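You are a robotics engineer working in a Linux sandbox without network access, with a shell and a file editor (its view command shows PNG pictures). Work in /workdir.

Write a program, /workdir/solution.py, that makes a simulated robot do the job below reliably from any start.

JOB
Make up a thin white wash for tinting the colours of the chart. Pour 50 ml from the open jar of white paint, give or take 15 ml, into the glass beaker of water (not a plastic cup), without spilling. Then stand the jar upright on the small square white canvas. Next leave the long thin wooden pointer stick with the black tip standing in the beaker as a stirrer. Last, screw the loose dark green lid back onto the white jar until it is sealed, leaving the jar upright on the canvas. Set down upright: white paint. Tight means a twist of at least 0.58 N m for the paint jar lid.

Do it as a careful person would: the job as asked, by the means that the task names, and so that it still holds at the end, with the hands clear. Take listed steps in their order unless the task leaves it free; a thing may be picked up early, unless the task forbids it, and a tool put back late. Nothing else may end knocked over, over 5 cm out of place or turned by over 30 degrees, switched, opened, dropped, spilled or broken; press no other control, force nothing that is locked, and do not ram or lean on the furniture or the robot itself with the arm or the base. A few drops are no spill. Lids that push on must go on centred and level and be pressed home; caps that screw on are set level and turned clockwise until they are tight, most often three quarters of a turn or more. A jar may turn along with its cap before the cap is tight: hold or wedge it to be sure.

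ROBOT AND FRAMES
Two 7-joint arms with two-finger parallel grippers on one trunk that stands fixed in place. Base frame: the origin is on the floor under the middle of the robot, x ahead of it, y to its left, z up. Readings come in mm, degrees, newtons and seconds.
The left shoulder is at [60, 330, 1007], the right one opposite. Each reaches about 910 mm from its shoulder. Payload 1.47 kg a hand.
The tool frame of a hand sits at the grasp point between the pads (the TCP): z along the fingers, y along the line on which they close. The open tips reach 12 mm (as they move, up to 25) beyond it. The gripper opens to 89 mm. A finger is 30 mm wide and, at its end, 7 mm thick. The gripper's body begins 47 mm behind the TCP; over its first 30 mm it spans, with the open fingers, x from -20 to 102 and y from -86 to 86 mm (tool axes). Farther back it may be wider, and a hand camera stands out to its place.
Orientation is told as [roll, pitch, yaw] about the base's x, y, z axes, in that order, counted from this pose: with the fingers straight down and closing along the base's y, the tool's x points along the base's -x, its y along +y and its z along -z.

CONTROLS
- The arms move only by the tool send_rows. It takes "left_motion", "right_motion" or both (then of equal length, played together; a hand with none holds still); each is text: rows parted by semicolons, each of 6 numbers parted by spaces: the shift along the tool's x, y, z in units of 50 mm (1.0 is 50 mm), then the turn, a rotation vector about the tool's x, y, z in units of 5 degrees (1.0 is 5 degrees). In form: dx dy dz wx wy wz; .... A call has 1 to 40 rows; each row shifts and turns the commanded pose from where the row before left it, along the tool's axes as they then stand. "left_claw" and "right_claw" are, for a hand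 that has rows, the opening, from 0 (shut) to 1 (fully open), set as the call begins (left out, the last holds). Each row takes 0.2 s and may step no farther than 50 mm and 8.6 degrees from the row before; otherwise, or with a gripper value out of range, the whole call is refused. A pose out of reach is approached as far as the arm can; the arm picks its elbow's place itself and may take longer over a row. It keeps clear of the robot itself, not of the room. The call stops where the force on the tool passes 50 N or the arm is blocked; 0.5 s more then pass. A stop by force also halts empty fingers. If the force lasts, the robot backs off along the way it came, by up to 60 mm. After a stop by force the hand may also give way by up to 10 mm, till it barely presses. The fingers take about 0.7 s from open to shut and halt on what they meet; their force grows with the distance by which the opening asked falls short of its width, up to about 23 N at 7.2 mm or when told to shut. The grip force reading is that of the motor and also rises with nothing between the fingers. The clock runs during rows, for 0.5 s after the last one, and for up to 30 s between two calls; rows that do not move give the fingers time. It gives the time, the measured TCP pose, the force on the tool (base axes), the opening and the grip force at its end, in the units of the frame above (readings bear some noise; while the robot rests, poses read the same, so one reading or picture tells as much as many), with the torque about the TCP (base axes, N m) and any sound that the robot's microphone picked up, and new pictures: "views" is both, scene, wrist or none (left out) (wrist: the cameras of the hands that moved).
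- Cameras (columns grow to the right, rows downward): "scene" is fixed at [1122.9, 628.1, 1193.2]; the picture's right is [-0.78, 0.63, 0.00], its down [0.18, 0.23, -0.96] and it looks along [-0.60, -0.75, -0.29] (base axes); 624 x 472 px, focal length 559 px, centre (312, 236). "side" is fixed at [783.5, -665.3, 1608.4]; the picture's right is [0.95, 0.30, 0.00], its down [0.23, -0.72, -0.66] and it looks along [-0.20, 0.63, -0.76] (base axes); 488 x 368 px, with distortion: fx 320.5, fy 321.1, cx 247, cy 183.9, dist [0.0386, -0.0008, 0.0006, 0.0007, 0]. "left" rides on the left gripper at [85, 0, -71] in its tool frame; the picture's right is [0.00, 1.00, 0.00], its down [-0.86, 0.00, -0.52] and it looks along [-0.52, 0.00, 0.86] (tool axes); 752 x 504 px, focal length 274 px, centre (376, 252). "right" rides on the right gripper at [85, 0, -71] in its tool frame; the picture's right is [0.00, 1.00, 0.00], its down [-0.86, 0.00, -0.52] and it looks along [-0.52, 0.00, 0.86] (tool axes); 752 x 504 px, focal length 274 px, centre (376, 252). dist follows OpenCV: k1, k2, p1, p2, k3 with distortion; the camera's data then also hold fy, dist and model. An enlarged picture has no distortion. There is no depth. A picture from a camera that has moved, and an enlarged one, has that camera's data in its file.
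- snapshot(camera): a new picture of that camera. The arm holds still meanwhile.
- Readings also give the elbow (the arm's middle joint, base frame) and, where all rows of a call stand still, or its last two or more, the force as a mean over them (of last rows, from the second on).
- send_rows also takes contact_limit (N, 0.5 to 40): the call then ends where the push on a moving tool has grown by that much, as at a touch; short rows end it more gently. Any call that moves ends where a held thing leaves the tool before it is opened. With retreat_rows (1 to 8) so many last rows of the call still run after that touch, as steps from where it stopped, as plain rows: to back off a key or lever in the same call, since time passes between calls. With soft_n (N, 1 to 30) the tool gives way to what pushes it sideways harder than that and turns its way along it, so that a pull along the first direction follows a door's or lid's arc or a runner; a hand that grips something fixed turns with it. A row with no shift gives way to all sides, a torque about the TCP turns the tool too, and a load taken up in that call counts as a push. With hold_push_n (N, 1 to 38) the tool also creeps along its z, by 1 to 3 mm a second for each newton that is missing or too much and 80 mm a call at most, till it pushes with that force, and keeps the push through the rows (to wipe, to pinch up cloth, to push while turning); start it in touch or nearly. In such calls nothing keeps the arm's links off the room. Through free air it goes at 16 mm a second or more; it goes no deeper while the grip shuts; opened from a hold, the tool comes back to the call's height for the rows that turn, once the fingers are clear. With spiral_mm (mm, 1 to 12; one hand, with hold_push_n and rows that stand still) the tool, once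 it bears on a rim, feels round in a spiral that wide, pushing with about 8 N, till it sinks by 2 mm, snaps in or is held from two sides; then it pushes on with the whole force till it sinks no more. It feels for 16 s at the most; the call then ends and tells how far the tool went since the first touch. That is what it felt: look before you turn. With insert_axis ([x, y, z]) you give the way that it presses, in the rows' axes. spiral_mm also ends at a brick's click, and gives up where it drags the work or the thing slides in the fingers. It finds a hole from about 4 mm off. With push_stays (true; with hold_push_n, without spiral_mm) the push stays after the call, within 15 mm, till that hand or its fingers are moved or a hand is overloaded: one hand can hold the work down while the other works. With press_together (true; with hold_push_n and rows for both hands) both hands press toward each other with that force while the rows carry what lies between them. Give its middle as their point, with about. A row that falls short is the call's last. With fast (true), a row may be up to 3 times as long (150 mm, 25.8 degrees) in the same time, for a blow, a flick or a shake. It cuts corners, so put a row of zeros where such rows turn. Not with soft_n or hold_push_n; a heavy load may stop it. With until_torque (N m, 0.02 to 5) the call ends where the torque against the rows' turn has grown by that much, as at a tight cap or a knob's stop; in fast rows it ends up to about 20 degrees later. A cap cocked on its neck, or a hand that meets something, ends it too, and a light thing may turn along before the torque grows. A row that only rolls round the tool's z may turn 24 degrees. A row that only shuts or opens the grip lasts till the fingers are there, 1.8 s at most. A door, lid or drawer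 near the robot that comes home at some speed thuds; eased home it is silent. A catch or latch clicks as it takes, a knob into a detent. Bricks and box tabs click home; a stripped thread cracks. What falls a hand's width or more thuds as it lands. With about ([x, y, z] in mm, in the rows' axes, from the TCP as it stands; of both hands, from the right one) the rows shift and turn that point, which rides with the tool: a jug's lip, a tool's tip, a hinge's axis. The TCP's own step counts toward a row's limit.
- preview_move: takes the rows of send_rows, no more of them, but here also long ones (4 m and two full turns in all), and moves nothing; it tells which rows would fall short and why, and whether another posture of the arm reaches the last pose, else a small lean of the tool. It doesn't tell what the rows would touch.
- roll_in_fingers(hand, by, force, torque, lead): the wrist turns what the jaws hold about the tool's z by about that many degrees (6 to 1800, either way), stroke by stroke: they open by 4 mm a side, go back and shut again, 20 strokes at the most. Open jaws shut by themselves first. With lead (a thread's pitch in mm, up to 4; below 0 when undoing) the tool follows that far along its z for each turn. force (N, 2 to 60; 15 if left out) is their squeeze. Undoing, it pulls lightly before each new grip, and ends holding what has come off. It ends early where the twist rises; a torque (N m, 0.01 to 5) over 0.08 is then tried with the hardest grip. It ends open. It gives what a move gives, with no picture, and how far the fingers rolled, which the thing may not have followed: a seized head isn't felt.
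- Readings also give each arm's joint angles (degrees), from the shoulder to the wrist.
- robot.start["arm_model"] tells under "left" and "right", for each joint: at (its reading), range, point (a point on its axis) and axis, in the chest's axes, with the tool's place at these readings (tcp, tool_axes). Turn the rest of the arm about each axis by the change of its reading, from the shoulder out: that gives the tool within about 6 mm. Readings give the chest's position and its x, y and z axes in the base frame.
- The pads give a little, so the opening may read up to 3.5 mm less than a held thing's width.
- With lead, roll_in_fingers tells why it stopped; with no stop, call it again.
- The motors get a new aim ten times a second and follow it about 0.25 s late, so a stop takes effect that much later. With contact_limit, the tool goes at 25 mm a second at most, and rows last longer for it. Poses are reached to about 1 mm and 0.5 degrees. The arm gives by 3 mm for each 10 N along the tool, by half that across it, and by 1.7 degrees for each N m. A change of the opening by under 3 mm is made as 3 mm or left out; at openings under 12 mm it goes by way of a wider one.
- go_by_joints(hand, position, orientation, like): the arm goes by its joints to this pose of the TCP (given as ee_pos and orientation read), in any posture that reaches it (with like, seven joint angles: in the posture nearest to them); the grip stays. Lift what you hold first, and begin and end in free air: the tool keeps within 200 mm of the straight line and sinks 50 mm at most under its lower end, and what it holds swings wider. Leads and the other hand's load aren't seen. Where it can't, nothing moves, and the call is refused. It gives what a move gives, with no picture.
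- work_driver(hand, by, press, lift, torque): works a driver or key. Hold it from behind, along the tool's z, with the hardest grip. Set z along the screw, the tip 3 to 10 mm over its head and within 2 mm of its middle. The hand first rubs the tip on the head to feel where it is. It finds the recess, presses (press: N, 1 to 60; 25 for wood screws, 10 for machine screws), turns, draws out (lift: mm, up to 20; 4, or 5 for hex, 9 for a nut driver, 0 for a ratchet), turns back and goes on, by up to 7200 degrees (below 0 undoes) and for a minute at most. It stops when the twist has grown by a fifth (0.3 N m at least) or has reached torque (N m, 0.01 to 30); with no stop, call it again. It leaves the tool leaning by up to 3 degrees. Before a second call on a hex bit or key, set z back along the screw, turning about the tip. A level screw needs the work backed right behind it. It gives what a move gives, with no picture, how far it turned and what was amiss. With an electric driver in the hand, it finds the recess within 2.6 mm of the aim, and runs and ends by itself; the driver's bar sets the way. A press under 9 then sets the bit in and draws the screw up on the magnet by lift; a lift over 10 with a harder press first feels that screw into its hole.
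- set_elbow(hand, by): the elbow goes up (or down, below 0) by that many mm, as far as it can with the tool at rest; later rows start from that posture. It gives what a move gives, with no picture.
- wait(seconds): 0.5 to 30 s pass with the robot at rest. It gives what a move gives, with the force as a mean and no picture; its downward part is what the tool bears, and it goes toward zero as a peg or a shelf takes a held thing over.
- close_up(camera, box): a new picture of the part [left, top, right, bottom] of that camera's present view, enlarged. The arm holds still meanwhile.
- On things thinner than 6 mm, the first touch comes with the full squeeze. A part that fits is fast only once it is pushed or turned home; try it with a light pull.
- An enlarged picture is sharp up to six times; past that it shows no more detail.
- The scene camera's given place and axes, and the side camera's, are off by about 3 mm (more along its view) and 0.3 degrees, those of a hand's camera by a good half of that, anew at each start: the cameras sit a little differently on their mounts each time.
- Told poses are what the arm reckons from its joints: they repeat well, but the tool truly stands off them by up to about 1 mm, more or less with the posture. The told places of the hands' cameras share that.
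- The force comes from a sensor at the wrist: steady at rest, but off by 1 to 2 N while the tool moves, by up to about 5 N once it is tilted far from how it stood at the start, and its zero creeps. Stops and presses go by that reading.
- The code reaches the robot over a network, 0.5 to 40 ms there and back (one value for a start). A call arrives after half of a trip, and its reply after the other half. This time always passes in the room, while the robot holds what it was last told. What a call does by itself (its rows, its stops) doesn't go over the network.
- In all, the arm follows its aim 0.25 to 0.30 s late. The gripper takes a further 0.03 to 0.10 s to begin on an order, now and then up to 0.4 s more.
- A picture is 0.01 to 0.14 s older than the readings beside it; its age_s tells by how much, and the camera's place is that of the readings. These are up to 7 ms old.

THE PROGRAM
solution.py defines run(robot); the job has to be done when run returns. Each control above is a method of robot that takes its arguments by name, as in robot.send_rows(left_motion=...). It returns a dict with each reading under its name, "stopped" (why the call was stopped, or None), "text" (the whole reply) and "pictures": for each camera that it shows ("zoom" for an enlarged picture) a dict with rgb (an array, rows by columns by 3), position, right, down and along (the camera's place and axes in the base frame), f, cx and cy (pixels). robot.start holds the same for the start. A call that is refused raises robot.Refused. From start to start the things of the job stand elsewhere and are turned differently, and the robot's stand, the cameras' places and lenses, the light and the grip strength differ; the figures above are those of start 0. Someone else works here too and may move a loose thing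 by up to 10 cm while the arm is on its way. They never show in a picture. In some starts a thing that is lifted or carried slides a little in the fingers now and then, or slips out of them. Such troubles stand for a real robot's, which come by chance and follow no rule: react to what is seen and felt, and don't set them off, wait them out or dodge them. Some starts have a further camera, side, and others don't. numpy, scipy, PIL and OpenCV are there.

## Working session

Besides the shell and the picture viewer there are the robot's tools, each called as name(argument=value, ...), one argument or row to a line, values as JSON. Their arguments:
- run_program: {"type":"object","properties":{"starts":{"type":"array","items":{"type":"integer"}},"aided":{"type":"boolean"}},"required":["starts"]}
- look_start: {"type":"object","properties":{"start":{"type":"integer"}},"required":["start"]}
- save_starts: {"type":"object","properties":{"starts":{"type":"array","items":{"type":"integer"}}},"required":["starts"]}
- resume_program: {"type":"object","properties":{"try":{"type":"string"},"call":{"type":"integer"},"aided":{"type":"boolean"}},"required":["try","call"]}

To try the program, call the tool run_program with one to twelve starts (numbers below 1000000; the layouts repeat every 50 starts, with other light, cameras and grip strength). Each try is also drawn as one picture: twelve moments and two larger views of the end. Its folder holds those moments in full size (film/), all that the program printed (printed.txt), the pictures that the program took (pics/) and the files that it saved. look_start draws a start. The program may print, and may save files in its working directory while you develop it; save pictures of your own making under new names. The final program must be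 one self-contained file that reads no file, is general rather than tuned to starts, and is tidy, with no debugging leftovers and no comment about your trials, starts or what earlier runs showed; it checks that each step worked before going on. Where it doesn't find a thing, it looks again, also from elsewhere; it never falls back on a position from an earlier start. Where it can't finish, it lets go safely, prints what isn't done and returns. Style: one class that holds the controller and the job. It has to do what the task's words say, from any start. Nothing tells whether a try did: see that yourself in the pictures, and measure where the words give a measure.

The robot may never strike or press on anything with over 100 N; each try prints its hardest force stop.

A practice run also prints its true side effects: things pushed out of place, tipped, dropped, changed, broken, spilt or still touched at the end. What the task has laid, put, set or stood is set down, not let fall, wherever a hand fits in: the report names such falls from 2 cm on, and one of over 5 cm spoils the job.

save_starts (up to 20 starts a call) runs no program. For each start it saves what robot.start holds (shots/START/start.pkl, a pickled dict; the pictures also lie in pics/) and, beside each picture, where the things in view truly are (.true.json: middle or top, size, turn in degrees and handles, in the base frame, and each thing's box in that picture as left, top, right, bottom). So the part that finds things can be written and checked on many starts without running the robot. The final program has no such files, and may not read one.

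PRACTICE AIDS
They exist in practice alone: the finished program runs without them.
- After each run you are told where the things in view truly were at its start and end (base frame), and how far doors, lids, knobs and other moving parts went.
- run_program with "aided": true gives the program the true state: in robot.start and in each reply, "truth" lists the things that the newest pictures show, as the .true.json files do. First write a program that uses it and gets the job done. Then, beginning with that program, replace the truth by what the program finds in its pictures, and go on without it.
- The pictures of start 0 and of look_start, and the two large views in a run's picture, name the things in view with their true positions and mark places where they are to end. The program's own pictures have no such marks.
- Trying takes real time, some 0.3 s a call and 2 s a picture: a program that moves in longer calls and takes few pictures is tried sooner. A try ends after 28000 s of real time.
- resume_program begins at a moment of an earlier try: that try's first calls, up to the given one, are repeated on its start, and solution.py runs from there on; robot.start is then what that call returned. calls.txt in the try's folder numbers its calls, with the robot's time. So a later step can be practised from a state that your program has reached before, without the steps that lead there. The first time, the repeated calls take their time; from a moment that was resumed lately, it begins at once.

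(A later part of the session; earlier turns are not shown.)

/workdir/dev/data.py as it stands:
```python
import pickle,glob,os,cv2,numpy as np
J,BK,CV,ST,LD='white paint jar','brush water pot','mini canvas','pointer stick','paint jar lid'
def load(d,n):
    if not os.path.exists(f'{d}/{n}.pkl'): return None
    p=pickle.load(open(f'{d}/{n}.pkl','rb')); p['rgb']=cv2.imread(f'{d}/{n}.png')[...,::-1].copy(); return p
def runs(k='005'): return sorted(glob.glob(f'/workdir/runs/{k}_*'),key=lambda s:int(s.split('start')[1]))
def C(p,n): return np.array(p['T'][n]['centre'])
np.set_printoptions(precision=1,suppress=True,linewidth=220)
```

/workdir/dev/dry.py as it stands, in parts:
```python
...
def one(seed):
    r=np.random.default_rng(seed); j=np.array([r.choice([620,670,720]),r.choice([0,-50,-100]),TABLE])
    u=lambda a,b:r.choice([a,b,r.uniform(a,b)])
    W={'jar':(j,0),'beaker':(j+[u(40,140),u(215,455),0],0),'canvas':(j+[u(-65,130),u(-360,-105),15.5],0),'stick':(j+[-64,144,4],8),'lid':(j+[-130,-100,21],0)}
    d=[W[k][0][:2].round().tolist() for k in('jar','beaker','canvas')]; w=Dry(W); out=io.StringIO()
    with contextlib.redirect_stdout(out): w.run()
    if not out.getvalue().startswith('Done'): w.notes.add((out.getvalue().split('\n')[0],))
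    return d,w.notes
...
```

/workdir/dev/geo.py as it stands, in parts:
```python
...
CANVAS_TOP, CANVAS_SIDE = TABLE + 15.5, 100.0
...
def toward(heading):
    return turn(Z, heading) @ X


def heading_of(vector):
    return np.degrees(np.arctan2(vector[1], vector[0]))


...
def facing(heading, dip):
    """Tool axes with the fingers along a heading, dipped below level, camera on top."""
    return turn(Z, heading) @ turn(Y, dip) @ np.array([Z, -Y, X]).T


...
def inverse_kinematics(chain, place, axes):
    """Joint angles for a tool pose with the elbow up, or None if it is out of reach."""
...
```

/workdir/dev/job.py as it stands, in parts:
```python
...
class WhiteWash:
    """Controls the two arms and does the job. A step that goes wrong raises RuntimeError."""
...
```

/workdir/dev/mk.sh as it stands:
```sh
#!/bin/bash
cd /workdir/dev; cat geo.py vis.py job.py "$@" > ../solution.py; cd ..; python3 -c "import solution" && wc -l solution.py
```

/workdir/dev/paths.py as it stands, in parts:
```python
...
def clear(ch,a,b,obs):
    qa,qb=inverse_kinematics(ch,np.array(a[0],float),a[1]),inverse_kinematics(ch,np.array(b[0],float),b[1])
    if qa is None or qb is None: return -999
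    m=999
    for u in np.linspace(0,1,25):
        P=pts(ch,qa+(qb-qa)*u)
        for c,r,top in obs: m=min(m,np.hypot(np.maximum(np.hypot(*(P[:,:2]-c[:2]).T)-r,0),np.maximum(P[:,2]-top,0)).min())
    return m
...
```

```bash
cd /workdir; cat > /tmp/t.py <<'E'
import sys; sys.path[:0]=['.','dev']
import dry; from dry import *
np.set_printoptions(precision=0,suppress=True,linewidth=200)
tr=dry.track; L=[]
def t2(ch,j,p,a):
    r=tr(ch,j,p,a)
    if r[2]>3: L.append((p,round(heading_of(np.cross(Z,a[:,1]))),round(np.degrees(np.arcsin(-a[2,2].clip(-1,1)))),j,r[0],round(r[2])))
    return r
dry.track=t2; n=0
for seed in range(30):
    L.clear(); d,notes=one(seed)
    if any('add_stirrer' in x for x in notes):
        print(d[1],len(L),[x[2] for x in notes]); print('   ',*L[0]); print('   ',*max(L,key=lambda x:x[-1])); n+=1
        if n>4: break
w=WhiteWash(R)
for x,y in ((555,-105),(580,-105),(600,-112),(620,-112),(555,-135),(555,-160)):
    jar=np.array([x,y,CANVAS_TOP]); h=heading_of(jar-w.shoulder['left'])+9
    print(x,y,inverse_kinematics(w.chain['left'],jar-93*toward(h)+112*Z,facing(h,-2)))
E
python3 /tmp/t.py; grep -E "add_stirrer" runs/016_start36/log.txt | tail -14 | sed -E 's/, /,/g; s/ F \[.*//' | cut -c1-150
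```

```text
[860.0, 237.0] 13 ['add_stirrer']
    [ 897.  233. 1058.] -7 20 [  15.   62.  -45.   28. -117.  -29.  155.] [ 19.  63. -57.  40. -88. -29. 133.] 13
    [ 897.  233. 1058.] -7 20 [  15.   62.  -45.   28. -117.  -29.  155.] [ 19.  63. -57.  40. -88. -29. 133.] 13
[860.0, 355.0] 7 ['add_stirrer']
    [ 897.  356. 1058.] 2 20 [   4.   56.  -23.   35. -143.  -22.  161.] [ 10.  64. -60.  38. -89. -30. 137.] 10
    [ 897.  356. 1058.] 2 20 [   4.   56.  -23.   35. -143.  -22.  161.] [ 10.  64. -60.  38. -89. -30. 137.] 10
[860.0, 219.0] 16 ['add_stirrer']
    [ 897.  214. 1058.] -8 20 [ 19.  66. -65.  31. -94. -33. 149.] [ 20.  63. -56.  40. -87. -28. 132.] 13
    [ 897.  214. 1058.] -8 20 [ 19.  66. -65.  31. -94. -33. 149.] [ 20.  63. -56.  40. -87. -28. 132.] 13
[710.0, 355.0] 2 ['withdraw', 'withdraw']
    [649. 353. 958.] 2 25 [ -28.   12.   26.  120. -173.   16.  169.] [ -34.    8.   32.  123. -173.   15.  171.] 6
    [ 734. -242. 1009.] -154 90 [ 10.  53.  -9.  34.   7.  93. 160.] [  8.  59.  -4.  26.   4. 101. 161.] 53
[710.0, 215.0] 1 ['withdraw']
    [650. 226. 958.] -10 25 [ -13.   13.   23.  118. -173.   15.  169.] [ -19.    9.   29.  121. -173.   15.  170.] 4
    [650. 226. 958.] -10 25 [ -13.   13.   23.  118. -173.   15.  169.] [ -19.    9.   29.  121. -173.   15.  170.] 4
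555 -105 None
580 -105 [  43.   23.    4.  139. -163.   75.  173.]
600 -112 [  44.   25.    3.  135. -163.   73.  173.]
620 -112 [  43.   27.    2.  132. -163.   72.  173.]
555 -135 [  46.   23.    4.  139. -163.   75.  173.]
555 -160 [  49.   25.    3.  135. -163.   73.  173.]
133 167.0 move<take_stick<add_stirrer L [623.9,88.9,830.8] h-172/d90 j [23,36,0,90,0,54,-149]
135 168.4 move<take_stick<add_stirrer L [623.0,90.0,794.2] h-172/d90 j [22,39,1,91,0,50,-148]
136 170.1 lower<take_stick<add_stirrer L [623.6,89.7,785.9] h-172/d90 j [22,40,1,92,-1,49,-148]
137 170.8 move<take_stick<add_stirrer L [623.8,89.2,787.9] h-172/d90 j [22,40,1,91,-1,49,-148]
138 171.9 grasp<take_stick<add_stirrer L [623.8,89.1,787.9] h-172/d90 j [23,39,1,91,-1,49,-148]
142 185.2 move<carry<add_stirrer L [747.0,212.1,1063.0] h-0/d20 j [59,29,-58,116,-10,-23,34]
144 187.8 move<carry<add_stirrer L [888.2,326.3,1058.5] h-0/d20 j [0,44,-7,75,-35,-11,37]
145 195.0 lower<add_stirrer L [885.3,326.7,974.8] h-0/d23 j [5,50,-15,78,-30,-17,38]
146 199.9 lower<add_stirrer L [881.2,326.2,927.9] h-0/d25 j [7,54,-18,79,-27,-20,37]
147 201.2 add_stirrer L [881.2,326.2,927.8] h-0/d25 j [7,54,-18,79,-27,-20,37]
148 202.3 release<withdraw<add_stirrer L [881.2,326.2,927.9] h-0/d25 j [7,54,-18,79,-27,-20,37]
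149 203.8 withdraw<add_stirrer L [826.9,327.5,953.0] h-0/d25 j [14,43,-25,97,-24,-26,35]
150 205.1 withdraw<add_stirrer L [790.5,326.7,969.8] h-0/d25 j [19,36,-28,108,-23,-29,32]
152 210.3 travel<stirrer_stands<add_stirrer L [539.6,250.2,1079.5] h-0/d30 j [30,-16,1,138,95,-26,-79]
```

View /workdir/v/lv015.png

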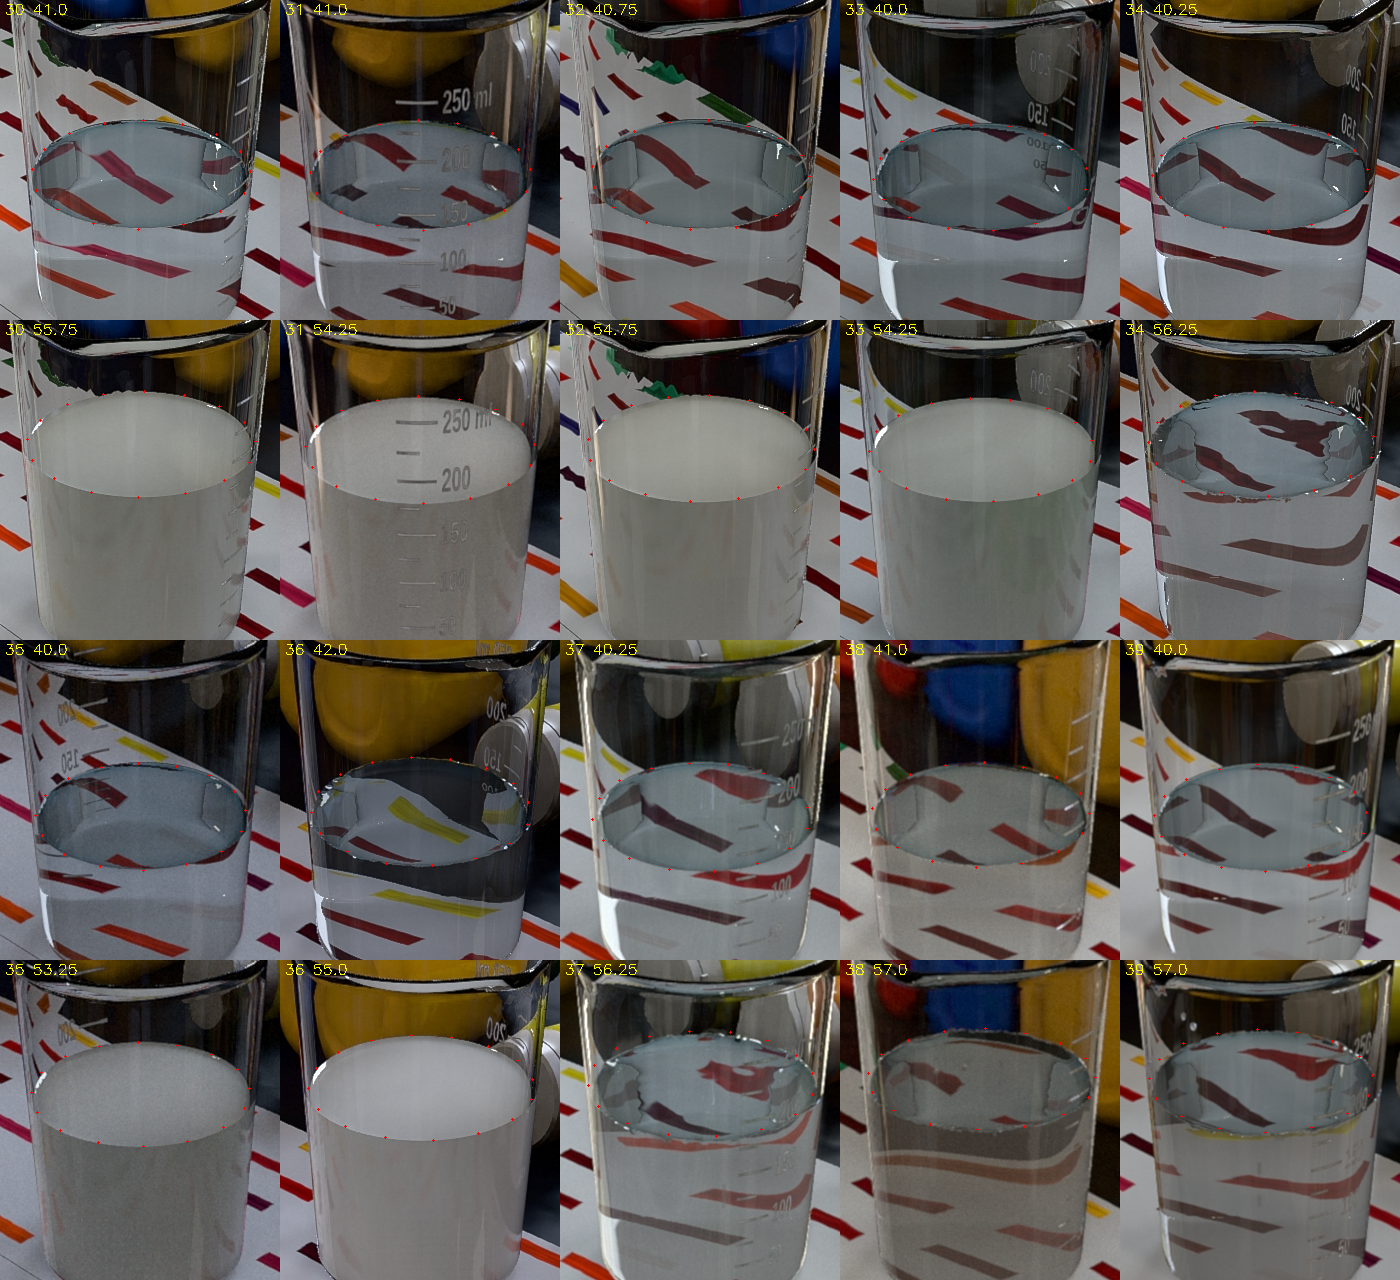

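```bash
cd /workdir; bash dev/mk.sh; cp solution.py dev/final_v3.py; grep -c -E "imwrite|open\(|truth|pickle" solution.py; grep -n "#" solution.py | grep -v -- "----" | cut -c1-150
```

```text
1140 solution.py
0
19:JAR_PROFILE = (1.5, 33.2), (8.3, 37.2), (84.5, 37.2), (95, 36.1)  # height, half width
96:    elif axes[2, 2] > -0.1:  # level fingers: the wrist is turned over to keep the forearm high
451:FINDERS = {"jar": (find_jar, 0.45), "beaker": (find_beaker, 0.33),  # finder, least score
465:JAR_REACH = {"right": 680, "left": 920}  # to turn the lid from above, to hold from the side
468:TURNING_ROOM = 150.0  # from the jar, for a hand that points down
469:MEETING = np.array([560.0, 0, 1030])  # where one hand passes the lid to the other
485:        self.trail = {hand: [] for hand in OTHER}  # the poses by which a held thing came
486:        self.mouth = HELD_MOUTH  # of the held jar, in the tool frame
490:        self.canvas_home = None  # where it lay, once it has been drawn nearer
491:        self.jar = self.jar_heading = None  # once it stands on the canvas
846:        heading = heading_of(foot - self.shoulder["left"]) + 9  # as the left hand will hold it
928:        swing = np.clip(wrap(away - arm), -155, 155)  # the gripper's narrow side is toward the jar
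943:        # The fingers centre the lid only along the line on which they close, so they close twice.
1000:        # Lid and mouth are measured in one picture, so the camera's error drops out.
1050:                torque, last = max(torque, min(last, reading)), reading  # a lone peak does not count
```

run_program(
  starts=[40,41,42,43,44,45,46,47,48,49],
)

```text
start 40: the program ran to its end; ended at 326 s after 220 calls; force stops 0; side effects: none; picture: runs/017_start40/film.png
truly, at the start (base frame, mm): white paint jar middle [670.0, -100.0, 824.0], turned -90.0 degrees; brush water pot middle [738.0, 204.0, 809.0], turned 69.0 degrees; mini canvas middle [789.0, -328.0, 768.0], turned -2.0 degrees; pointer stick middle [606.0, 44.0, 765.0], turned 8.0 degrees; masking tape strip middle [486.0, -25.0, 761.0], turned -90.0 degrees; masking tape strip middle [511.0, -25.0, 761.0], turned -90.0 degrees; taped chart of green mixes middle [584.0, 141.0, 761.0], turned -90.0 degrees; masking tape strip middle [536.0, -25.0, 761.0], turned -90.0 degrees; paint jar lid middle [540.0, -200.0, 771.0], turned -90.0 degrees; masking tape strip middle [561.0, -25.0, 761.0], turned -90.0 degrees; masking tape strip middle [586.0, -25.0, 761.0], turned -90.0 degrees; masking tape strip middle [612.0, -25.0, 761.0], turned -90.0 degrees
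truly, at the end (base frame, mm): white paint jar middle [767.0, -328.0, 839.0], turned -127.0 degrees; brush water pot middle [738.0, 204.0, 809.0], turned 69.0 degrees; mini canvas middle [768.0, -325.0, 768.0], turned 4.0 degrees; pointer stick middle [783.0, 194.0, 883.0], turned 167.0 degrees; pencil middle [520.0, -430.0, 764.0], turned -84.0 degrees; eraser middle [565.0, -420.0, 766.0], turned -102.0 degrees; taped chart of green mixes middle [584.0, 141.0, 761.0], turned -90.0 degrees; paint jar lid middle [767.0, -328.0, 894.0], turned 29.0 degrees; masking tape strip middle [486.0, -25.0, 762.0], turned -90.0 degrees; masking tape strip middle [511.0, -25.0, 761.0], turned -90.0 degrees; masking tape strip middle [536.0, -25.0, 761.0], turned -90.0 degrees; long tape strip middle [654.0, 30.0, 761.0], turned -90.0 degrees; masking tape strip middle [561.0, -25.0, 761.0], turned -90.0 degrees; masking tape strip middle [586.0, -25.0, 761.0], turned -90.0 degrees; masking tape strip middle [612.0, -25.0, 761.0], turned -90.0 degrees; taped chart of red mixes middle [758.0, 142.0, 761.0], turned -90.0 degrees
truly, parts that move: lemon tube lid turns from 0 (shut) to 150 (open) degrees: -0 at the start, -0 to -0 on the way, -0 at the end; ochre tube lid turns from 0 (shut) to 150 (open) degrees: -0 at the start, -0 to -0 on the way, -0 at the end; magenta tube lid turns from 0 (shut) to 150 (open) degrees: 0 at the start, 0 to 0 on the way, 0 at the end; paint scale tare button slides from 0 (shut) to 2 (open) mm: -0 at the start, -0 to -0 on the way, -0 at the end
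Done: about 51 ml poured, the stirrer stands, and the lid took 0.84 N m after 262 degrees.

start 41: the program ran to its end; ended at 254 s after 181 calls; force stops 0; side effects: none; picture: runs/017_start41/film.png
truly, at the start (base frame, mm): white paint jar middle [620.0, 0.0, 824.0], turned -90.0 degrees; brush water pot middle [694.0, 382.0, 809.0], turned -23.0 degrees; mini canvas middle [657.0, -241.0, 768.0], turned 39.0 degrees; pointer stick middle [556.0, 145.0, 765.0], turned 8.0 degrees; paint jar lid middle [490.0, -100.0, 771.0], turned -90.0 degrees; pencil middle [470.0, -330.0, 764.0], turned -84.0 degrees; masking tape strip middle [436.0, 75.0, 761.0], turned -90.0 degrees; masking tape strip middle [461.0, 75.0, 761.0], turned -90.0 degrees; eraser middle [515.0, -320.0, 766.0], turned -102.0 degrees; masking tape strip middle [486.0, 75.0, 761.0], turned -90.0 degrees; masking tape strip middle [511.0, 75.0, 761.0], turned -90.0 degrees; taped chart of green mixes middle [534.0, 241.0, 761.0], turned -90.0 degrees; masking tape strip middle [536.0, 75.0, 761.0], turned -90.0 degrees; masking tape strip middle [562.0, 75.0, 761.0], turned -90.0 degrees; long tape strip middle [603.0, 31.0, 761.0], turned -90.0 degrees
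truly, at the end (base frame, mm): white paint jar middle [662.0, -240.0, 839.0], turned -126.0 degrees; brush water pot middle [694.0, 382.0, 809.0], turned -23.0 degrees; mini canvas middle [657.0, -241.0, 768.0], turned 39.0 degrees; pointer stick middle [739.0, 388.0, 880.0], turned -172.0 degrees; paint jar lid middle [662.0, -240.0, 894.0], turned 45.0 degrees; pencil middle [470.0, -330.0, 764.0], turned -84.0 degrees; eraser middle [515.0, -320.0, 766.0], turned -102.0 degrees; taped chart of green mixes middle [534.0, 241.0, 761.0], turned -90.0 degrees; masking tape strip middle [461.0, 75.0, 761.0], turned -90.0 degrees; masking tape strip middle [486.0, 75.0, 761.0], turned -90.0 degrees; long tape strip middle [604.0, 130.0, 761.0], turned -90.0 degrees; masking tape strip middle [436.0, 75.0, 761.0], turned -90.0 degrees; masking tape strip middle [511.0, 75.0, 761.0], turned -90.0 degrees; masking tape strip middle [536.0, 75.0, 761.0], turned -90.0 degrees; masking tape strip middle [562.0, 75.0, 761.0], turned -90.0 degrees; masking tape strip middle [587.0, 75.0, 761.0], turned -90.0 degrees
truly, parts that move: lemon tube lid turns from 0 (shut) to 150 (open) degrees: -0 at the start, -0 to -0 on the way, -0 at the end; ochre tube lid turns from 0 (shut) to 150 (open) degrees: -0 at the start, -0 to -0 on the way, -0 at the end; magenta tube lid turns from 0 (shut) to 150 (open) degrees: 0 at the start, 0 to 0 on the way, 0 at the end; paint scale tare button slides from 0 (shut) to 2 (open) mm: -0 at the start, -0 to -0 on the way, -0 at the end
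Done: about 53 ml poured, the stirrer stands, and the lid took 0.79 N m after 264 degrees.

start 42: the program ran to its end; ended at 302 s after 211 calls; force stops 0; side effects: none; picture: runs/017_start42/film.png
truly, at the start (base frame, mm): white paint jar middle [620.0, -50.0, 824.0], turned -90.0 degrees; brush water pot middle [723.0, 227.0, 809.0], turned 39.0 degrees; mini canvas middle [720.0, -293.0, 768.0], turned -171.0 degrees; pointer stick middle [556.0, 95.0, 765.0], turned 8.0 degrees; masking tape strip middle [436.0, 25.0, 761.0], turned -90.0 degrees; taped chart of green mixes middle [534.0, 191.0, 761.0], turned -90.0 degrees; masking tape strip middle [461.0, 25.0, 761.0], turned -90.0 degrees; masking tape strip middle [486.0, 25.0, 761.0], turned -90.0 degrees; paint jar lid middle [490.0, -150.0, 771.0], turned -90.0 degrees; masking tape strip middle [511.0, 25.0, 761.0], turned -90.0 degrees; masking tape strip middle [536.0, 25.0, 761.0], turned -90.0 degrees; masking tape strip middle [562.0, 25.0, 761.0], turned -90.0 degrees; long tape strip middle [604.0, 80.0, 761.0], turned -90.0 degrees; masking tape strip middle [587.0, 25.0, 761.0], turned -90.0 degrees
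truly, at the end (base frame, mm): white paint jar middle [720.0, -297.0, 839.0], turned -129.0 degrees; brush water pot middle [723.0, 227.0, 809.0], turned 39.0 degrees; mini canvas middle [720.0, -293.0, 768.0], turned -171.0 degrees; pointer stick middle [767.0, 235.0, 880.0], turned -171.0 degrees; pencil middle [470.0, -380.0, 764.0], turned -84.0 degrees; eraser middle [515.0, -370.0, 766.0], turned -102.0 degrees; paint jar lid middle [720.0, -297.0, 894.0], turned 32.0 degrees; taped chart of green mixes middle [534.0, 191.0, 761.0], turned -90.0 degrees; long tape strip middle [604.0, 80.0, 761.0], turned -90.0 degrees; masking tape strip middle [461.0, 25.0, 761.0], turned -90.0 degrees; masking tape strip middle [486.0, 25.0, 761.0], turned -90.0 degrees; masking tape strip middle [436.0, 25.0, 761.0], turned -90.0 degrees; masking tape strip middle [511.0, 25.0, 761.0], turned -90.0 degrees; masking tape strip middle [536.0, 25.0, 761.0], turned -90.0 degrees; masking tape strip middle [562.0, 25.0, 761.0], turned -90.0 degrees; taped chart of red mixes middle [708.0, 192.0, 761.0], turned -90.0 degrees
truly, parts that move: ochre tube lid turns from 0 (shut) to 150 (open) degrees: -0 at the start, -0 to -0 on the way, -0 at the end; lemon tube lid turns from 0 (shut) to 150 (open) degrees: -0 at the start, -0 to -0 on the way, -0 at the end; magenta tube lid turns from 0 (shut) to 150 (open) degrees: 0 at the start, 0 to 0 on the way, 0 at the end; paint scale tare button slides from 0 (shut) to 2 (open) mm: -0 at the start, -0 to -0 on the way, -0 at the end; pouring medium pump slides from 0 (shut) to 13 (open) mm: -0 at the start, -0 to -0 on the way, -0 at the end; black tube lid turns from 0 (shut) to 150 (open) degrees: -0 at the start, -0 to -0 on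 the way, -0 at the end
Done: about 54 ml poured, the stirrer stands, and the lid took 0.80 N m after 261 degrees.

start 43: the program ran to its end; ended at 332 s after 226 calls; force stops 0; side effects: none; picture: runs/017_start43/film.png
truly, at the start (base frame, mm): white paint jar middle [670.0, -100.0, 824.0], turned -90.0 degrees; brush water pot middle [772.0, 214.0, 809.0], turned 51.0 degrees; mini canvas middle [770.0, -353.0, 768.0], turned 9.0 degrees; pointer stick middle [606.0, 44.0, 765.0], turned 8.0 degrees; paint jar lid middle [540.0, -200.0, 771.0], turned -90.0 degrees; pencil middle [520.0, -430.0, 764.0], turned -84.0 degrees; masking tape strip middle [486.0, -25.0, 761.0], turned -90.0 degrees; eraser middle [565.0, -420.0, 766.0], turned -102.0 degrees; masking tape strip middle [511.0, -25.0, 761.0], turned -90.0 degrees; masking tape strip middle [536.0, -25.0, 761.0], turned -90.0 degrees; taped chart of green mixes middle [584.0, 141.0, 761.0], turned -90.0 degrees; masking tape strip middle [561.0, -25.0, 761.0], turned -90.0 degrees; masking tape strip middle [586.0, -25.0, 761.0], turned -90.0 degrees; masking tape strip middle [612.0, -25.0, 761.0], turned -90.0 degrees
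truly, at the end (base frame, mm): white paint jar middle [748.0, -341.0, 839.0], turned -122.0 degrees; brush water pot middle [772.0, 214.0, 809.0], turned 51.0 degrees; mini canvas middle [749.0, -342.0, 768.0], turned 12.0 degrees; pointer stick middle [816.0, 208.0, 880.0], turned 170.0 degrees; pencil middle [520.0, -430.0, 764.0], turned -84.0 degrees; eraser middle [565.0, -420.0, 766.0], turned -102.0 degrees; paint jar lid middle [748.0, -341.0, 894.0], turned 36.0 degrees; taped chart of green mixes middle [584.0, 141.0, 761.0], turned -90.0 degrees; masking tape strip middle [486.0, -25.0, 761.0], turned -90.0 degrees; masking tape strip middle [511.0, -25.0, 761.0], turned -90.0 degrees; masking tape strip middle [536.0, -25.0, 761.0], turned -90.0 degrees; long tape strip middle [654.0, 30.0, 761.0], turned -90.0 degrees; masking tape strip middle [561.0, -25.0, 761.0], turned -90.0 degrees; masking tape strip middle [586.0, -25.0, 761.0], turned -90.0 degrees; masking tape strip middle [612.0, -25.0, 761.0], turned -90.0 degrees; taped chart of red mixes middle [758.0, 142.0, 761.0], turned -90.0 degrees
truly, parts that move: lemon tube lid turns from 0 (shut) to 150 (open) degrees: -0 at the start, -0 to -0 on the way, -0 at the end; ochre tube lid turns from 0 (shut) to 150 (open) degrees: -0 at the start, -0 to -0 on the way, -0 at the end; magenta tube lid turns from 0 (shut) to 150 (open) degrees: 0 at the start, 0 to 0 on the way, 0 at the end; paint scale tare button slides from 0 (shut) to 2 (open) mm: -0 at the start, -0 to -0 on the way, -0 at the end
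Done: about 47 ml poured, the stirrer stands, and the lid took 0.91 N m after 261 degrees.

start 44: the program ran to its end; ended at 282 s after 194 calls; force stops 0; side effects: none; picture: runs/017_start44/film.png
truly, at the start (base frame, mm): white paint jar middle [720.0, -50.0, 824.0], turned -90.0 degrees; brush water pot middle [787.0, 237.0, 809.0], turned 143.0 degrees; mini canvas middle [747.0, -279.0, 768.0], turned -70.0 degrees; pointer stick middle [656.0, 94.0, 765.0], turned 8.0 degrees; paint jar lid middle [590.0, -150.0, 771.0], turned -90.0 degrees
truly, at the end (base frame, mm): white paint jar middle [738.0, -281.0, 839.0], turned -127.0 degrees; brush water pot middle [787.0, 237.0, 809.0], turned 143.0 degrees; mini canvas middle [747.0, -279.0, 768.0], turned -71.0 degrees; pointer stick middle [827.0, 223.0, 880.0], turned 165.0 degrees; pencil middle [570.0, -380.0, 764.0], turned -84.0 degrees; paint jar lid middle [738.0, -281.0, 894.0], turned 51.0 degrees; eraser middle [615.0, -370.0, 766.0], turned -102.0 degrees; taped chart of green mixes middle [634.0, 191.0, 761.0], turned -90.0 degrees; masking tape strip middle [536.0, 25.0, 761.0], turned -90.0 degrees; masking tape strip middle [561.0, 25.0, 761.0], turned -90.0 degrees; masking tape strip middle [586.0, 25.0, 761.0], turned -90.0 degrees; masking tape strip middle [611.0, 25.0, 761.0], turned -90.0 degrees; masking tape strip middle [636.0, 25.0, 761.0], turned -90.0 degrees; long tape strip middle [704.0, 80.0, 761.0], turned -90.0 degrees; masking tape strip middle [662.0, 25.0, 761.0], turned -90.0 degrees; masking tape strip middle [687.0, 25.0, 761.0], turned -90.0 degrees
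truly, parts that move: ochre tube lid turns from 0 (shut) to 150 (open) degrees: -0 at the start, -0 to -0 on the way, -0 at the end; lemon tube lid turns from 0 (shut) to 150 (open) degrees: -0 at the start, -0 to -0 on the way, -0 at the end; magenta tube lid turns from 0 (shut) to 150 (open) degrees: 0 at the start, 0 to 0 on the way, 0 at the end; paint scale tare button slides from 0 (shut) to 2 (open) mm: -0 at the start, -0 to -0 on the way, -0 at the end
Done: about 51 ml poured, the stirrer stands, and the lid took 0.78 N m after 260 degrees.

start 45: the program ran to its end; ended at 253 s after 214 calls; force stops 0; side effects: none; picture: runs/017_start45/film.png
truly, at the start (base frame, mm): white paint jar middle [670.0, -50.0, 824.0], turned -90.0 degrees; brush water pot middle [764.0, 297.0, 809.0], turned -137.0 degrees; mini canvas middle [705.0, -166.0, 768.0], turned 88.0 degrees; pointer stick middle [606.0, 94.0, 765.0], turned 8.0 degrees; paint jar lid middle [540.0, -150.0, 771.0], turned -90.0 degrees; masking tape strip middle [486.0, 25.0, 761.0], turned -90.0 degrees; masking tape strip middle [511.0, 25.0, 761.0], turned -90.0 degrees
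truly, at the end (base frame, mm): white paint jar middle [704.0, -165.0, 839.0], turned -119.0 degrees; brush water pot middle [764.0, 297.0, 809.0], turned -137.0 degrees; mini canvas middle [705.0, -166.0, 768.0], turned 88.0 degrees; pointer stick middle [669.0, 151.0, 765.0], turned 179.0 degrees; pencil middle [520.0, -380.0, 764.0], turned -84.0 degrees; eraser middle [565.0, -370.0, 766.0], turned -102.0 degrees; taped chart of green mixes middle [584.0, 191.0, 761.0], turned -90.0 degrees; paint jar lid middle [540.0, -150.0, 771.0], turned -90.0 degrees; masking tape strip middle [486.0, 25.0, 761.0], turned -90.0 degrees; masking tape strip middle [511.0, 25.0, 761.0], turned -90.0 degrees; masking tape strip middle [536.0, 25.0, 761.0], turned -90.0 degrees; masking tape strip middle [561.0, 25.0, 761.0], turned -90.0 degrees; long tape strip middle [654.0, 80.0, 761.0], turned -90.0 degrees; masking tape strip middle [587.0, 25.0, 761.0], turned -90.0 degrees; masking tape strip middle [612.0, 25.0, 761.0], turned -90.0 degrees; masking tape strip middle [637.0, 25.0, 761.0], turned -90.0 degrees
truly, parts that move: lemon tube lid turns from 0 (shut) to 150 (open) degrees: -0 at the start, -0 to -0 on the way, -0 at the end; ochre tube lid turns from 0 (shut) to 150 (open) degrees: -0 at the start, -0 to -0 on the way, -0 at the end; magenta tube lid turns from 0 (shut) to 150 (open) degrees: 0 at the start, 0 to 0 on the way, 0 at the end
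add_stirrer: stopped in row 12 (left hand): the held thing left the tool; the commanded pose is now the measured one
add_stirrer: the stick is not where it should be
add_stirrer: the stick is not where it should be
add_stirrer: the stick is not where it should be
add_stirrer: the stick is not where it should be
Not done: stand the stick in the beaker; screw the lid on; leave the canvas, with the jar on it, in its place

start 46: the program ran to its end; ended at 305 s after 217 calls; force stops 0; side effects: none; picture: runs/017_start46/film.png
truly, at the start (base frame, mm): white paint jar middle [570.0, -50.0, 824.0], turned -90.0 degrees; brush water pot middle [641.0, 293.0, 809.0], turned 78.0 degrees; mini canvas middle [681.0, -339.0, 768.0], turned -102.0 degrees; pointer stick middle [506.0, 95.0, 765.0], turned 8.0 degrees; paint jar lid middle [440.0, -150.0, 771.0], turned -90.0 degrees; masking tape strip middle [386.0, 25.0, 761.0], turned -90.0 degrees; masking tape strip middle [411.0, 25.0, 761.0], turned -90.0 degrees; taped chart of green mixes middle [484.0, 191.0, 761.0], turned -90.0 degrees; masking tape strip middle [436.0, 25.0, 761.0], turned -90.0 degrees; masking tape strip middle [461.0, 25.0, 761.0], turned -90.0 degrees; masking tape strip middle [486.0, 25.0, 761.0], turned -90.0 degrees; masking tape strip middle [512.0, 25.0, 761.0], turned -90.0 degrees; long tape strip middle [554.0, 80.0, 761.0], turned -90.0 degrees; masking tape strip middle [537.0, 25.0, 761.0], turned -90.0 degrees; long tape strip middle [554.0, 31.0, 761.0], turned -90.0 degrees; masking tape strip middle [562.0, 25.0, 761.0], turned -90.0 degrees
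truly, at the end (base frame, mm): white paint jar middle [682.0, -341.0, 839.0], turned -132.0 degrees; brush water pot middle [641.0, 293.0, 809.0], turned 78.0 degrees; mini canvas middle [681.0, -339.0, 768.0], turned -102.0 degrees; pointer stick middle [683.0, 284.0, 880.0], turned 166.0 degrees; paint jar lid middle [682.0, -341.0, 894.0], turned 33.0 degrees; eraser middle [465.0, -370.0, 766.0], turned -102.0 degrees; pencil middle [420.0, -380.0, 764.0], turned -84.0 degrees; taped chart of green mixes middle [484.0, 191.0, 761.0], turned -90.0 degrees; long tape strip middle [554.0, 80.0, 761.0], turned -90.0 degrees; taped chart of red mixes middle [658.0, 192.0, 761.0], turned -90.0 degrees; stir stick middle [724.0, -435.0, 837.0], turned -171.0 degrees; stir stick middle [703.0, -478.0, 833.0], turned -64.0 degrees; masking tape strip middle [461.0, 25.0, 761.0], turned -90.0 degrees; masking tape strip middle [486.0, 25.0, 761.0], turned -90.0 degrees; masking tape strip middle [436.0, 25.0, 761.0], turned -90.0 degrees; masking tape strip middle [512.0, 25.0, 761.0], turned -90.0 degrees
truly, parts that move: lemon tube lid turns from 0 (shut) to 150 (open) degrees: -0 at the start, -0 to -0 on the way, -0 at the end; ochre tube lid turns from 0 (shut) to 150 (open) degrees: -0 at the start, -0 to -0 on the way, -0 at the end; magenta tube lid turns from 0 (shut) to 150 (open) degrees: 0 at the start, 0 to 0 on the way, 0 at the end; paint scale tare button slides from 0 (shut) to 2 (open) mm: -0 at the start, -0 to -0 on the way, -0 at the end; pouring medium pump slides from 0 (shut) to 13 (open) mm: -0 at the start, -0 to -0 on the way, -0 at the end; black tube lid turns from 0 (shut) to 150 (open) degrees: -0 at the start, -0 to -0 on the way, -0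 at the end
Done: about 52 ml poured, the stirrer stands, and the lid took 0.76 N m after 263 degrees.

start 47: the program ran to its end; ended at 294 s after 202 calls; force stops 0; side effects: none; picture: runs/017_start47/film.png
truly, at the start (base frame, mm): white paint jar middle [620.0, -50.0, 824.0], turned -90.0 degrees; brush water pot middle [695.0, 208.0, 809.0], turned 165.0 degrees; mini canvas middle [715.0, -287.0, 768.0], turned 129.0 degrees; pointer stick middle [556.0, 95.0, 765.0], turned 8.0 degrees; paint jar lid middle [490.0, -150.0, 771.0], turned -90.0 degrees; masking tape strip middle [436.0, 25.0, 761.0], turned -90.0 degrees; masking tape strip middle [461.0, 25.0, 761.0], turned -90.0 degrees; masking tape strip middle [486.0, 25.0, 761.0], turned -90.0 degrees; masking tape strip middle [511.0, 25.0, 761.0], turned -90.0 degrees; masking tape strip middle [536.0, 25.0, 761.0], turned -90.0 degrees
truly, at the end (base frame, mm): white paint jar middle [717.0, -287.0, 839.0], turned -130.0 degrees; brush water pot middle [695.0, 208.0, 809.0], turned 165.0 degrees; mini canvas middle [715.0, -287.0, 768.0], turned 129.0 degrees; pointer stick middle [738.0, 197.0, 878.0], turned 166.0 degrees; pencil middle [470.0, -380.0, 764.0], turned -84.0 degrees; eraser middle [515.0, -370.0, 766.0], turned -102.0 degrees; paint jar lid middle [717.0, -287.0, 894.0], turned 33.0 degrees; taped chart of green mixes middle [534.0, 191.0, 761.0], turned -90.0 degrees; long tape strip middle [604.0, 80.0, 761.0], turned -90.0 degrees; masking tape strip middle [461.0, 25.0, 761.0], turned -90.0 degrees; masking tape strip middle [486.0, 25.0, 761.0], turned -90.0 degrees; masking tape strip middle [436.0, 25.0, 761.0], turned -90.0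 degrees; masking tape strip middle [511.0, 25.0, 761.0], turned -90.0 degrees; masking tape strip middle [536.0, 25.0, 761.0], turned -90.0 degrees; masking tape strip middle [562.0, 25.0, 761.0], turned -90.0 degrees; taped chart of red mixes middle [708.0, 192.0, 761.0], turned -90.0 degrees
truly, parts that move: ochre tube lid turns from 0 (shut) to 150 (open) degrees: -0 at the start, -0 to -0 on the way, -0 at the end; lemon tube lid turns from 0 (shut) to 150 (open) degrees: -0 at the start, -0 to -0 on the way, -0 at the end; magenta tube lid turns from 0 (shut) to 150 (open) degrees: 0 at the start, 0 to 0 on the way, 0 at the end; paint scale tare button slides from 0 (shut) to 2 (open) mm: -0 at the start, -0 to -0 on the way, -0 at the end; pouring medium pump slides from 0 (shut) to 13 (open) mm: -0 at the start, -0 to -0 on the way, -0 at the end; black tube lid turns from 0 (shut) to 150 (open) degrees: -0 at the start, -0 to -0 on the way, -0 at the end
Done: about 53 ml poured, the stirrer stands, and the lid took 0.78 N m after 261 degrees.

start 48: the program ran to its end; ended at 293 s after 228 calls; force stops 0; side effects: none; picture: runs/017_start48/film.png
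truly, at the start (base frame, mm): white paint jar middle [670.0, -50.0, 824.0], turned -90.0 degrees; brush water pot middle [742.0, 366.0, 809.0], turned -146.0 degrees; mini canvas middle [747.0, -275.0, 768.0], turned -179.0 degrees; pointer stick middle [606.0, 95.0, 765.0], turned 8.0 degrees; paint jar lid middle [540.0, -150.0, 771.0], turned -90.0 degrees; masking tape strip middle [486.0, 25.0, 761.0], turned -90.0 degrees; masking tape strip middle [511.0, 25.0, 761.0], turned -90.0 degrees; masking tape strip middle [536.0, 25.0, 761.0], turned -90.0 degrees
truly, at the end (base frame, mm): white paint jar middle [739.0, -278.0, 839.0], turned -124.0 degrees; brush water pot middle [742.0, 366.0, 809.0], turned -146.0 degrees; mini canvas middle [747.0, -275.0, 768.0], turned -179.0 degrees; pointer stick middle [648.0, 195.0, 765.0], turned -175.0 degrees; pencil middle [520.0, -380.0, 764.0], turned -84.0 degrees; eraser middle [565.0, -370.0, 766.0], turned -102.0 degrees; taped chart of green mixes middle [584.0, 191.0, 761.0], turned -90.0 degrees; paint jar lid middle [540.0, -150.0, 771.0], turned -90.0 degrees; masking tape strip middle [486.0, 25.0, 761.0], turned -90.0 degrees; masking tape strip middle [511.0, 25.0, 761.0], turned -90.0 degrees; masking tape strip middle [536.0, 25.0, 761.0], turned -90.0 degrees; masking tape strip middle [561.0, 25.0, 761.0], turned -90.0 degrees; long tape strip middle [654.0, 80.0, 761.0], turned -90.0 degrees; masking tape strip middle [586.0, 25.0, 761.0], turned -90.0 degrees; masking tape strip middle [612.0, 25.0, 761.0], turned -90.0 degrees; masking tape strip middle [637.0, 25.0, 761.0], turned -90.0 degrees
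truly, parts that move: lemon tube lid turns from 0 (shut) to 150 (open) degrees: -0 at the start, -0 to -0 on the way, -0 at the end; ochre tube lid turns from 0 (shut) to 150 (open) degrees: -0 at the start, -0 to -0 on the way, -0 at the end; magenta tube lid turns from 0 (shut) to 150 (open) degrees: 0 at the start, 0 to 0 on the way, 0 at the end; paint scale tare button slides from 0 (shut) to 2 (open) mm: -0 at the start, -0 to -0 on the way, -0 at the end
pour_paint: stopped in row 10 (left hand): the held thing left the tool; the commanded pose is now the measured one
add_stirrer: stopped in row 11 (left hand): the held thing left the tool; the commanded pose is now the measured one
add_stirrer: the stick is not where it should be
add_stirrer: the stick is not where it should be
add_stirrer: the stick is not where it should be
add_stirrer: the stick is not where it should be
Not done: stand the stick in the beaker; screw the lid on; leave the canvas, with the jar on it, in its place

start 49: the program ran to its end; ended at 306 s after 211 calls; force stops 0; side effects: none; picture: runs/017_start49/film.png
truly, at the start (base frame, mm): white paint jar middle [620.0, -50.0, 824.0], turned -90.0 degrees; brush water pot middle [703.0, 243.0, 809.0], turned 50.0 degrees; mini canvas middle [671.0, -290.0, 768.0], turned -137.0 degrees; pointer stick middle [556.0, 95.0, 765.0], turned 8.0 degrees; paint jar lid middle [490.0, -150.0, 771.0], turned -90.0 degrees; masking tape strip middle [436.0, 25.0, 761.0], turned -90.0 degrees; masking tape strip middle [461.0, 25.0, 761.0], turned -90.0 degrees; masking tape strip middle [486.0, 25.0, 761.0], turned -90.0 degrees; masking tape strip middle [511.0, 25.0, 761.0], turned -90.0 degrees; taped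 chart of green mixes middle [534.0, 191.0, 761.0], turned -90.0 degrees; masking tape strip middle [536.0, 25.0, 761.0], turned -90.0 degrees
truly, at the end (base frame, mm): white paint jar middle [673.0, -290.0, 839.0], turned -128.0 degrees; brush water pot middle [703.0, 243.0, 809.0], turned 50.0 degrees; mini canvas middle [671.0, -290.0, 768.0], turned -137.0 degrees; pointer stick middle [740.0, 222.0, 881.0], turned 149.0 degrees; paint jar lid middle [673.0, -290.0, 894.0], turned 35.0 degrees; pencil middle [470.0, -380.0, 764.0], turned -84.0 degrees; eraser middle [515.0, -370.0, 766.0], turned -102.0 degrees; taped chart of green mixes middle [534.0, 191.0, 761.0], turned -90.0 degrees; long tape strip middle [604.0, 80.0, 761.0], turned -90.0 degrees; masking tape strip middle [461.0, 25.0, 761.0], turned -90.0 degrees; masking tape strip middle [486.0, 25.0, 761.0], turned -90.0 degrees; masking tape strip middle [436.0, 25.0, 761.0], turned -90.0 degrees; masking tape strip middle [511.0, 25.0, 761.0], turned -90.0 degrees; masking tape strip middle [536.0, 25.0, 761.0], turned -90.0 degrees; masking tape strip middle [562.0, 25.0, 761.0], turned -90.0 degrees; taped chart of red mixes middle [708.0, 192.0, 761.0], turned -90.0 degrees
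truly, parts that move: ochre tube lid turns from 0 (shut) to 150 (open) degrees: -0 at the start, -0 to -0 on the way, -0 at the end; lemon tube lid turns from 0 (shut) to 150 (open) degrees: -0 at the start, -0 to -0 on the way, -0 at the end; magenta tube lid turns from 0 (shut) to 150 (open) degrees: 0 at the start, 0 to 0 on the way, 0 at the end; paint scale tare button slides from 0 (shut) to 2 (open) mm: -0 at the start, -0 to -0 on the way, -0 at the end
Done: about 56 ml poured, the stirrer stands, and the lid took 0.79 N m after 261 degrees.
```

```bash
cd /workdir; ls; ls runs | tail -20; wc -l dev/*.py solution.py; cat dev/mk.sh; cat dev/chk.py
```

```text
dev
pics
runs
shots
solution.py
start0
v
015_start33
015_start34
015_start35
015_start36
015_start37
015_start38
015_start39
016_start36
016_start38
016_start63
017_start40
017_start41
017_start42
017_start43
017_start44
017_start45
017_start46
017_start47
017_start48
017_start49
     5 dev/chk.py
     8 dev/data.py
    70 dev/dbg.py
    74 dev/dry.py
    32 dev/e1.py
    46 dev/e2.py
    73 dev/e3.py
   159 dev/e4.py
    29 dev/e5.py
  1068 dev/final_v1.py
  1103 dev/final_v2.py
  1140 dev/final_v3.py
    43 dev/g1.py
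   115 dev/geo.py
   699 dev/job.py
   629 dev/job_before_final.py
    19 dev/k1.py
    13 dev/k2.py
    12 dev/k3.py
    17 dev/k4.py
   101 dev/lib.py
    19 dev/lv1.py
    25 dev/lv2.py
    28 dev/lv3.py
    15 dev/lvv.py
    26 dev/m1.py
    14 dev/mont.py
     3 dev/p1.py
     9 dev/p2.py
    13 dev/p3.py
    36 dev/paths.py
    14 dev/reach2.py
    17 dev/reach3.py
    18 dev/reach4.py
    12 dev/sm.py
     7 dev/t.py
    10 dev/t2.py
    14 dev/truth.py
    17 dev/tv.py
    16 dev/tv2.py
    20 dev/tv3.py
    20 dev/tv4.py
    14 dev/tv5.py
    30 dev/tv6.py
    37 dev/tv7.py
    22 dev/tv8.py
    16 dev/tv9.py
   326 dev/vis.py
    71 dev/vis0.py
    77 dev/wbase.py
     5 dev/wtail.py
  1140 solution.py
  7546 total
#!/bin/bash
cd /workdir/dev; cat geo.py vis.py job.py "$@" > ../solution.py; cd ..; python3 -c "import solution" && wc -l solution.py
import sys,json; sys.path[:0]=['dev','.']
from data import *; from solution import *
def pic(f):
    p=json.load(open(f[:-4]+'.json')); p={k:(np.array(v,float) if isinstance(v,list) else v) for k,v in p.items()}; p['rgb']=cv2.imread(f)[...,::-1].copy(); return p
def pics(d): return sorted(glob.glob(d+'/pics/*.png'))
```

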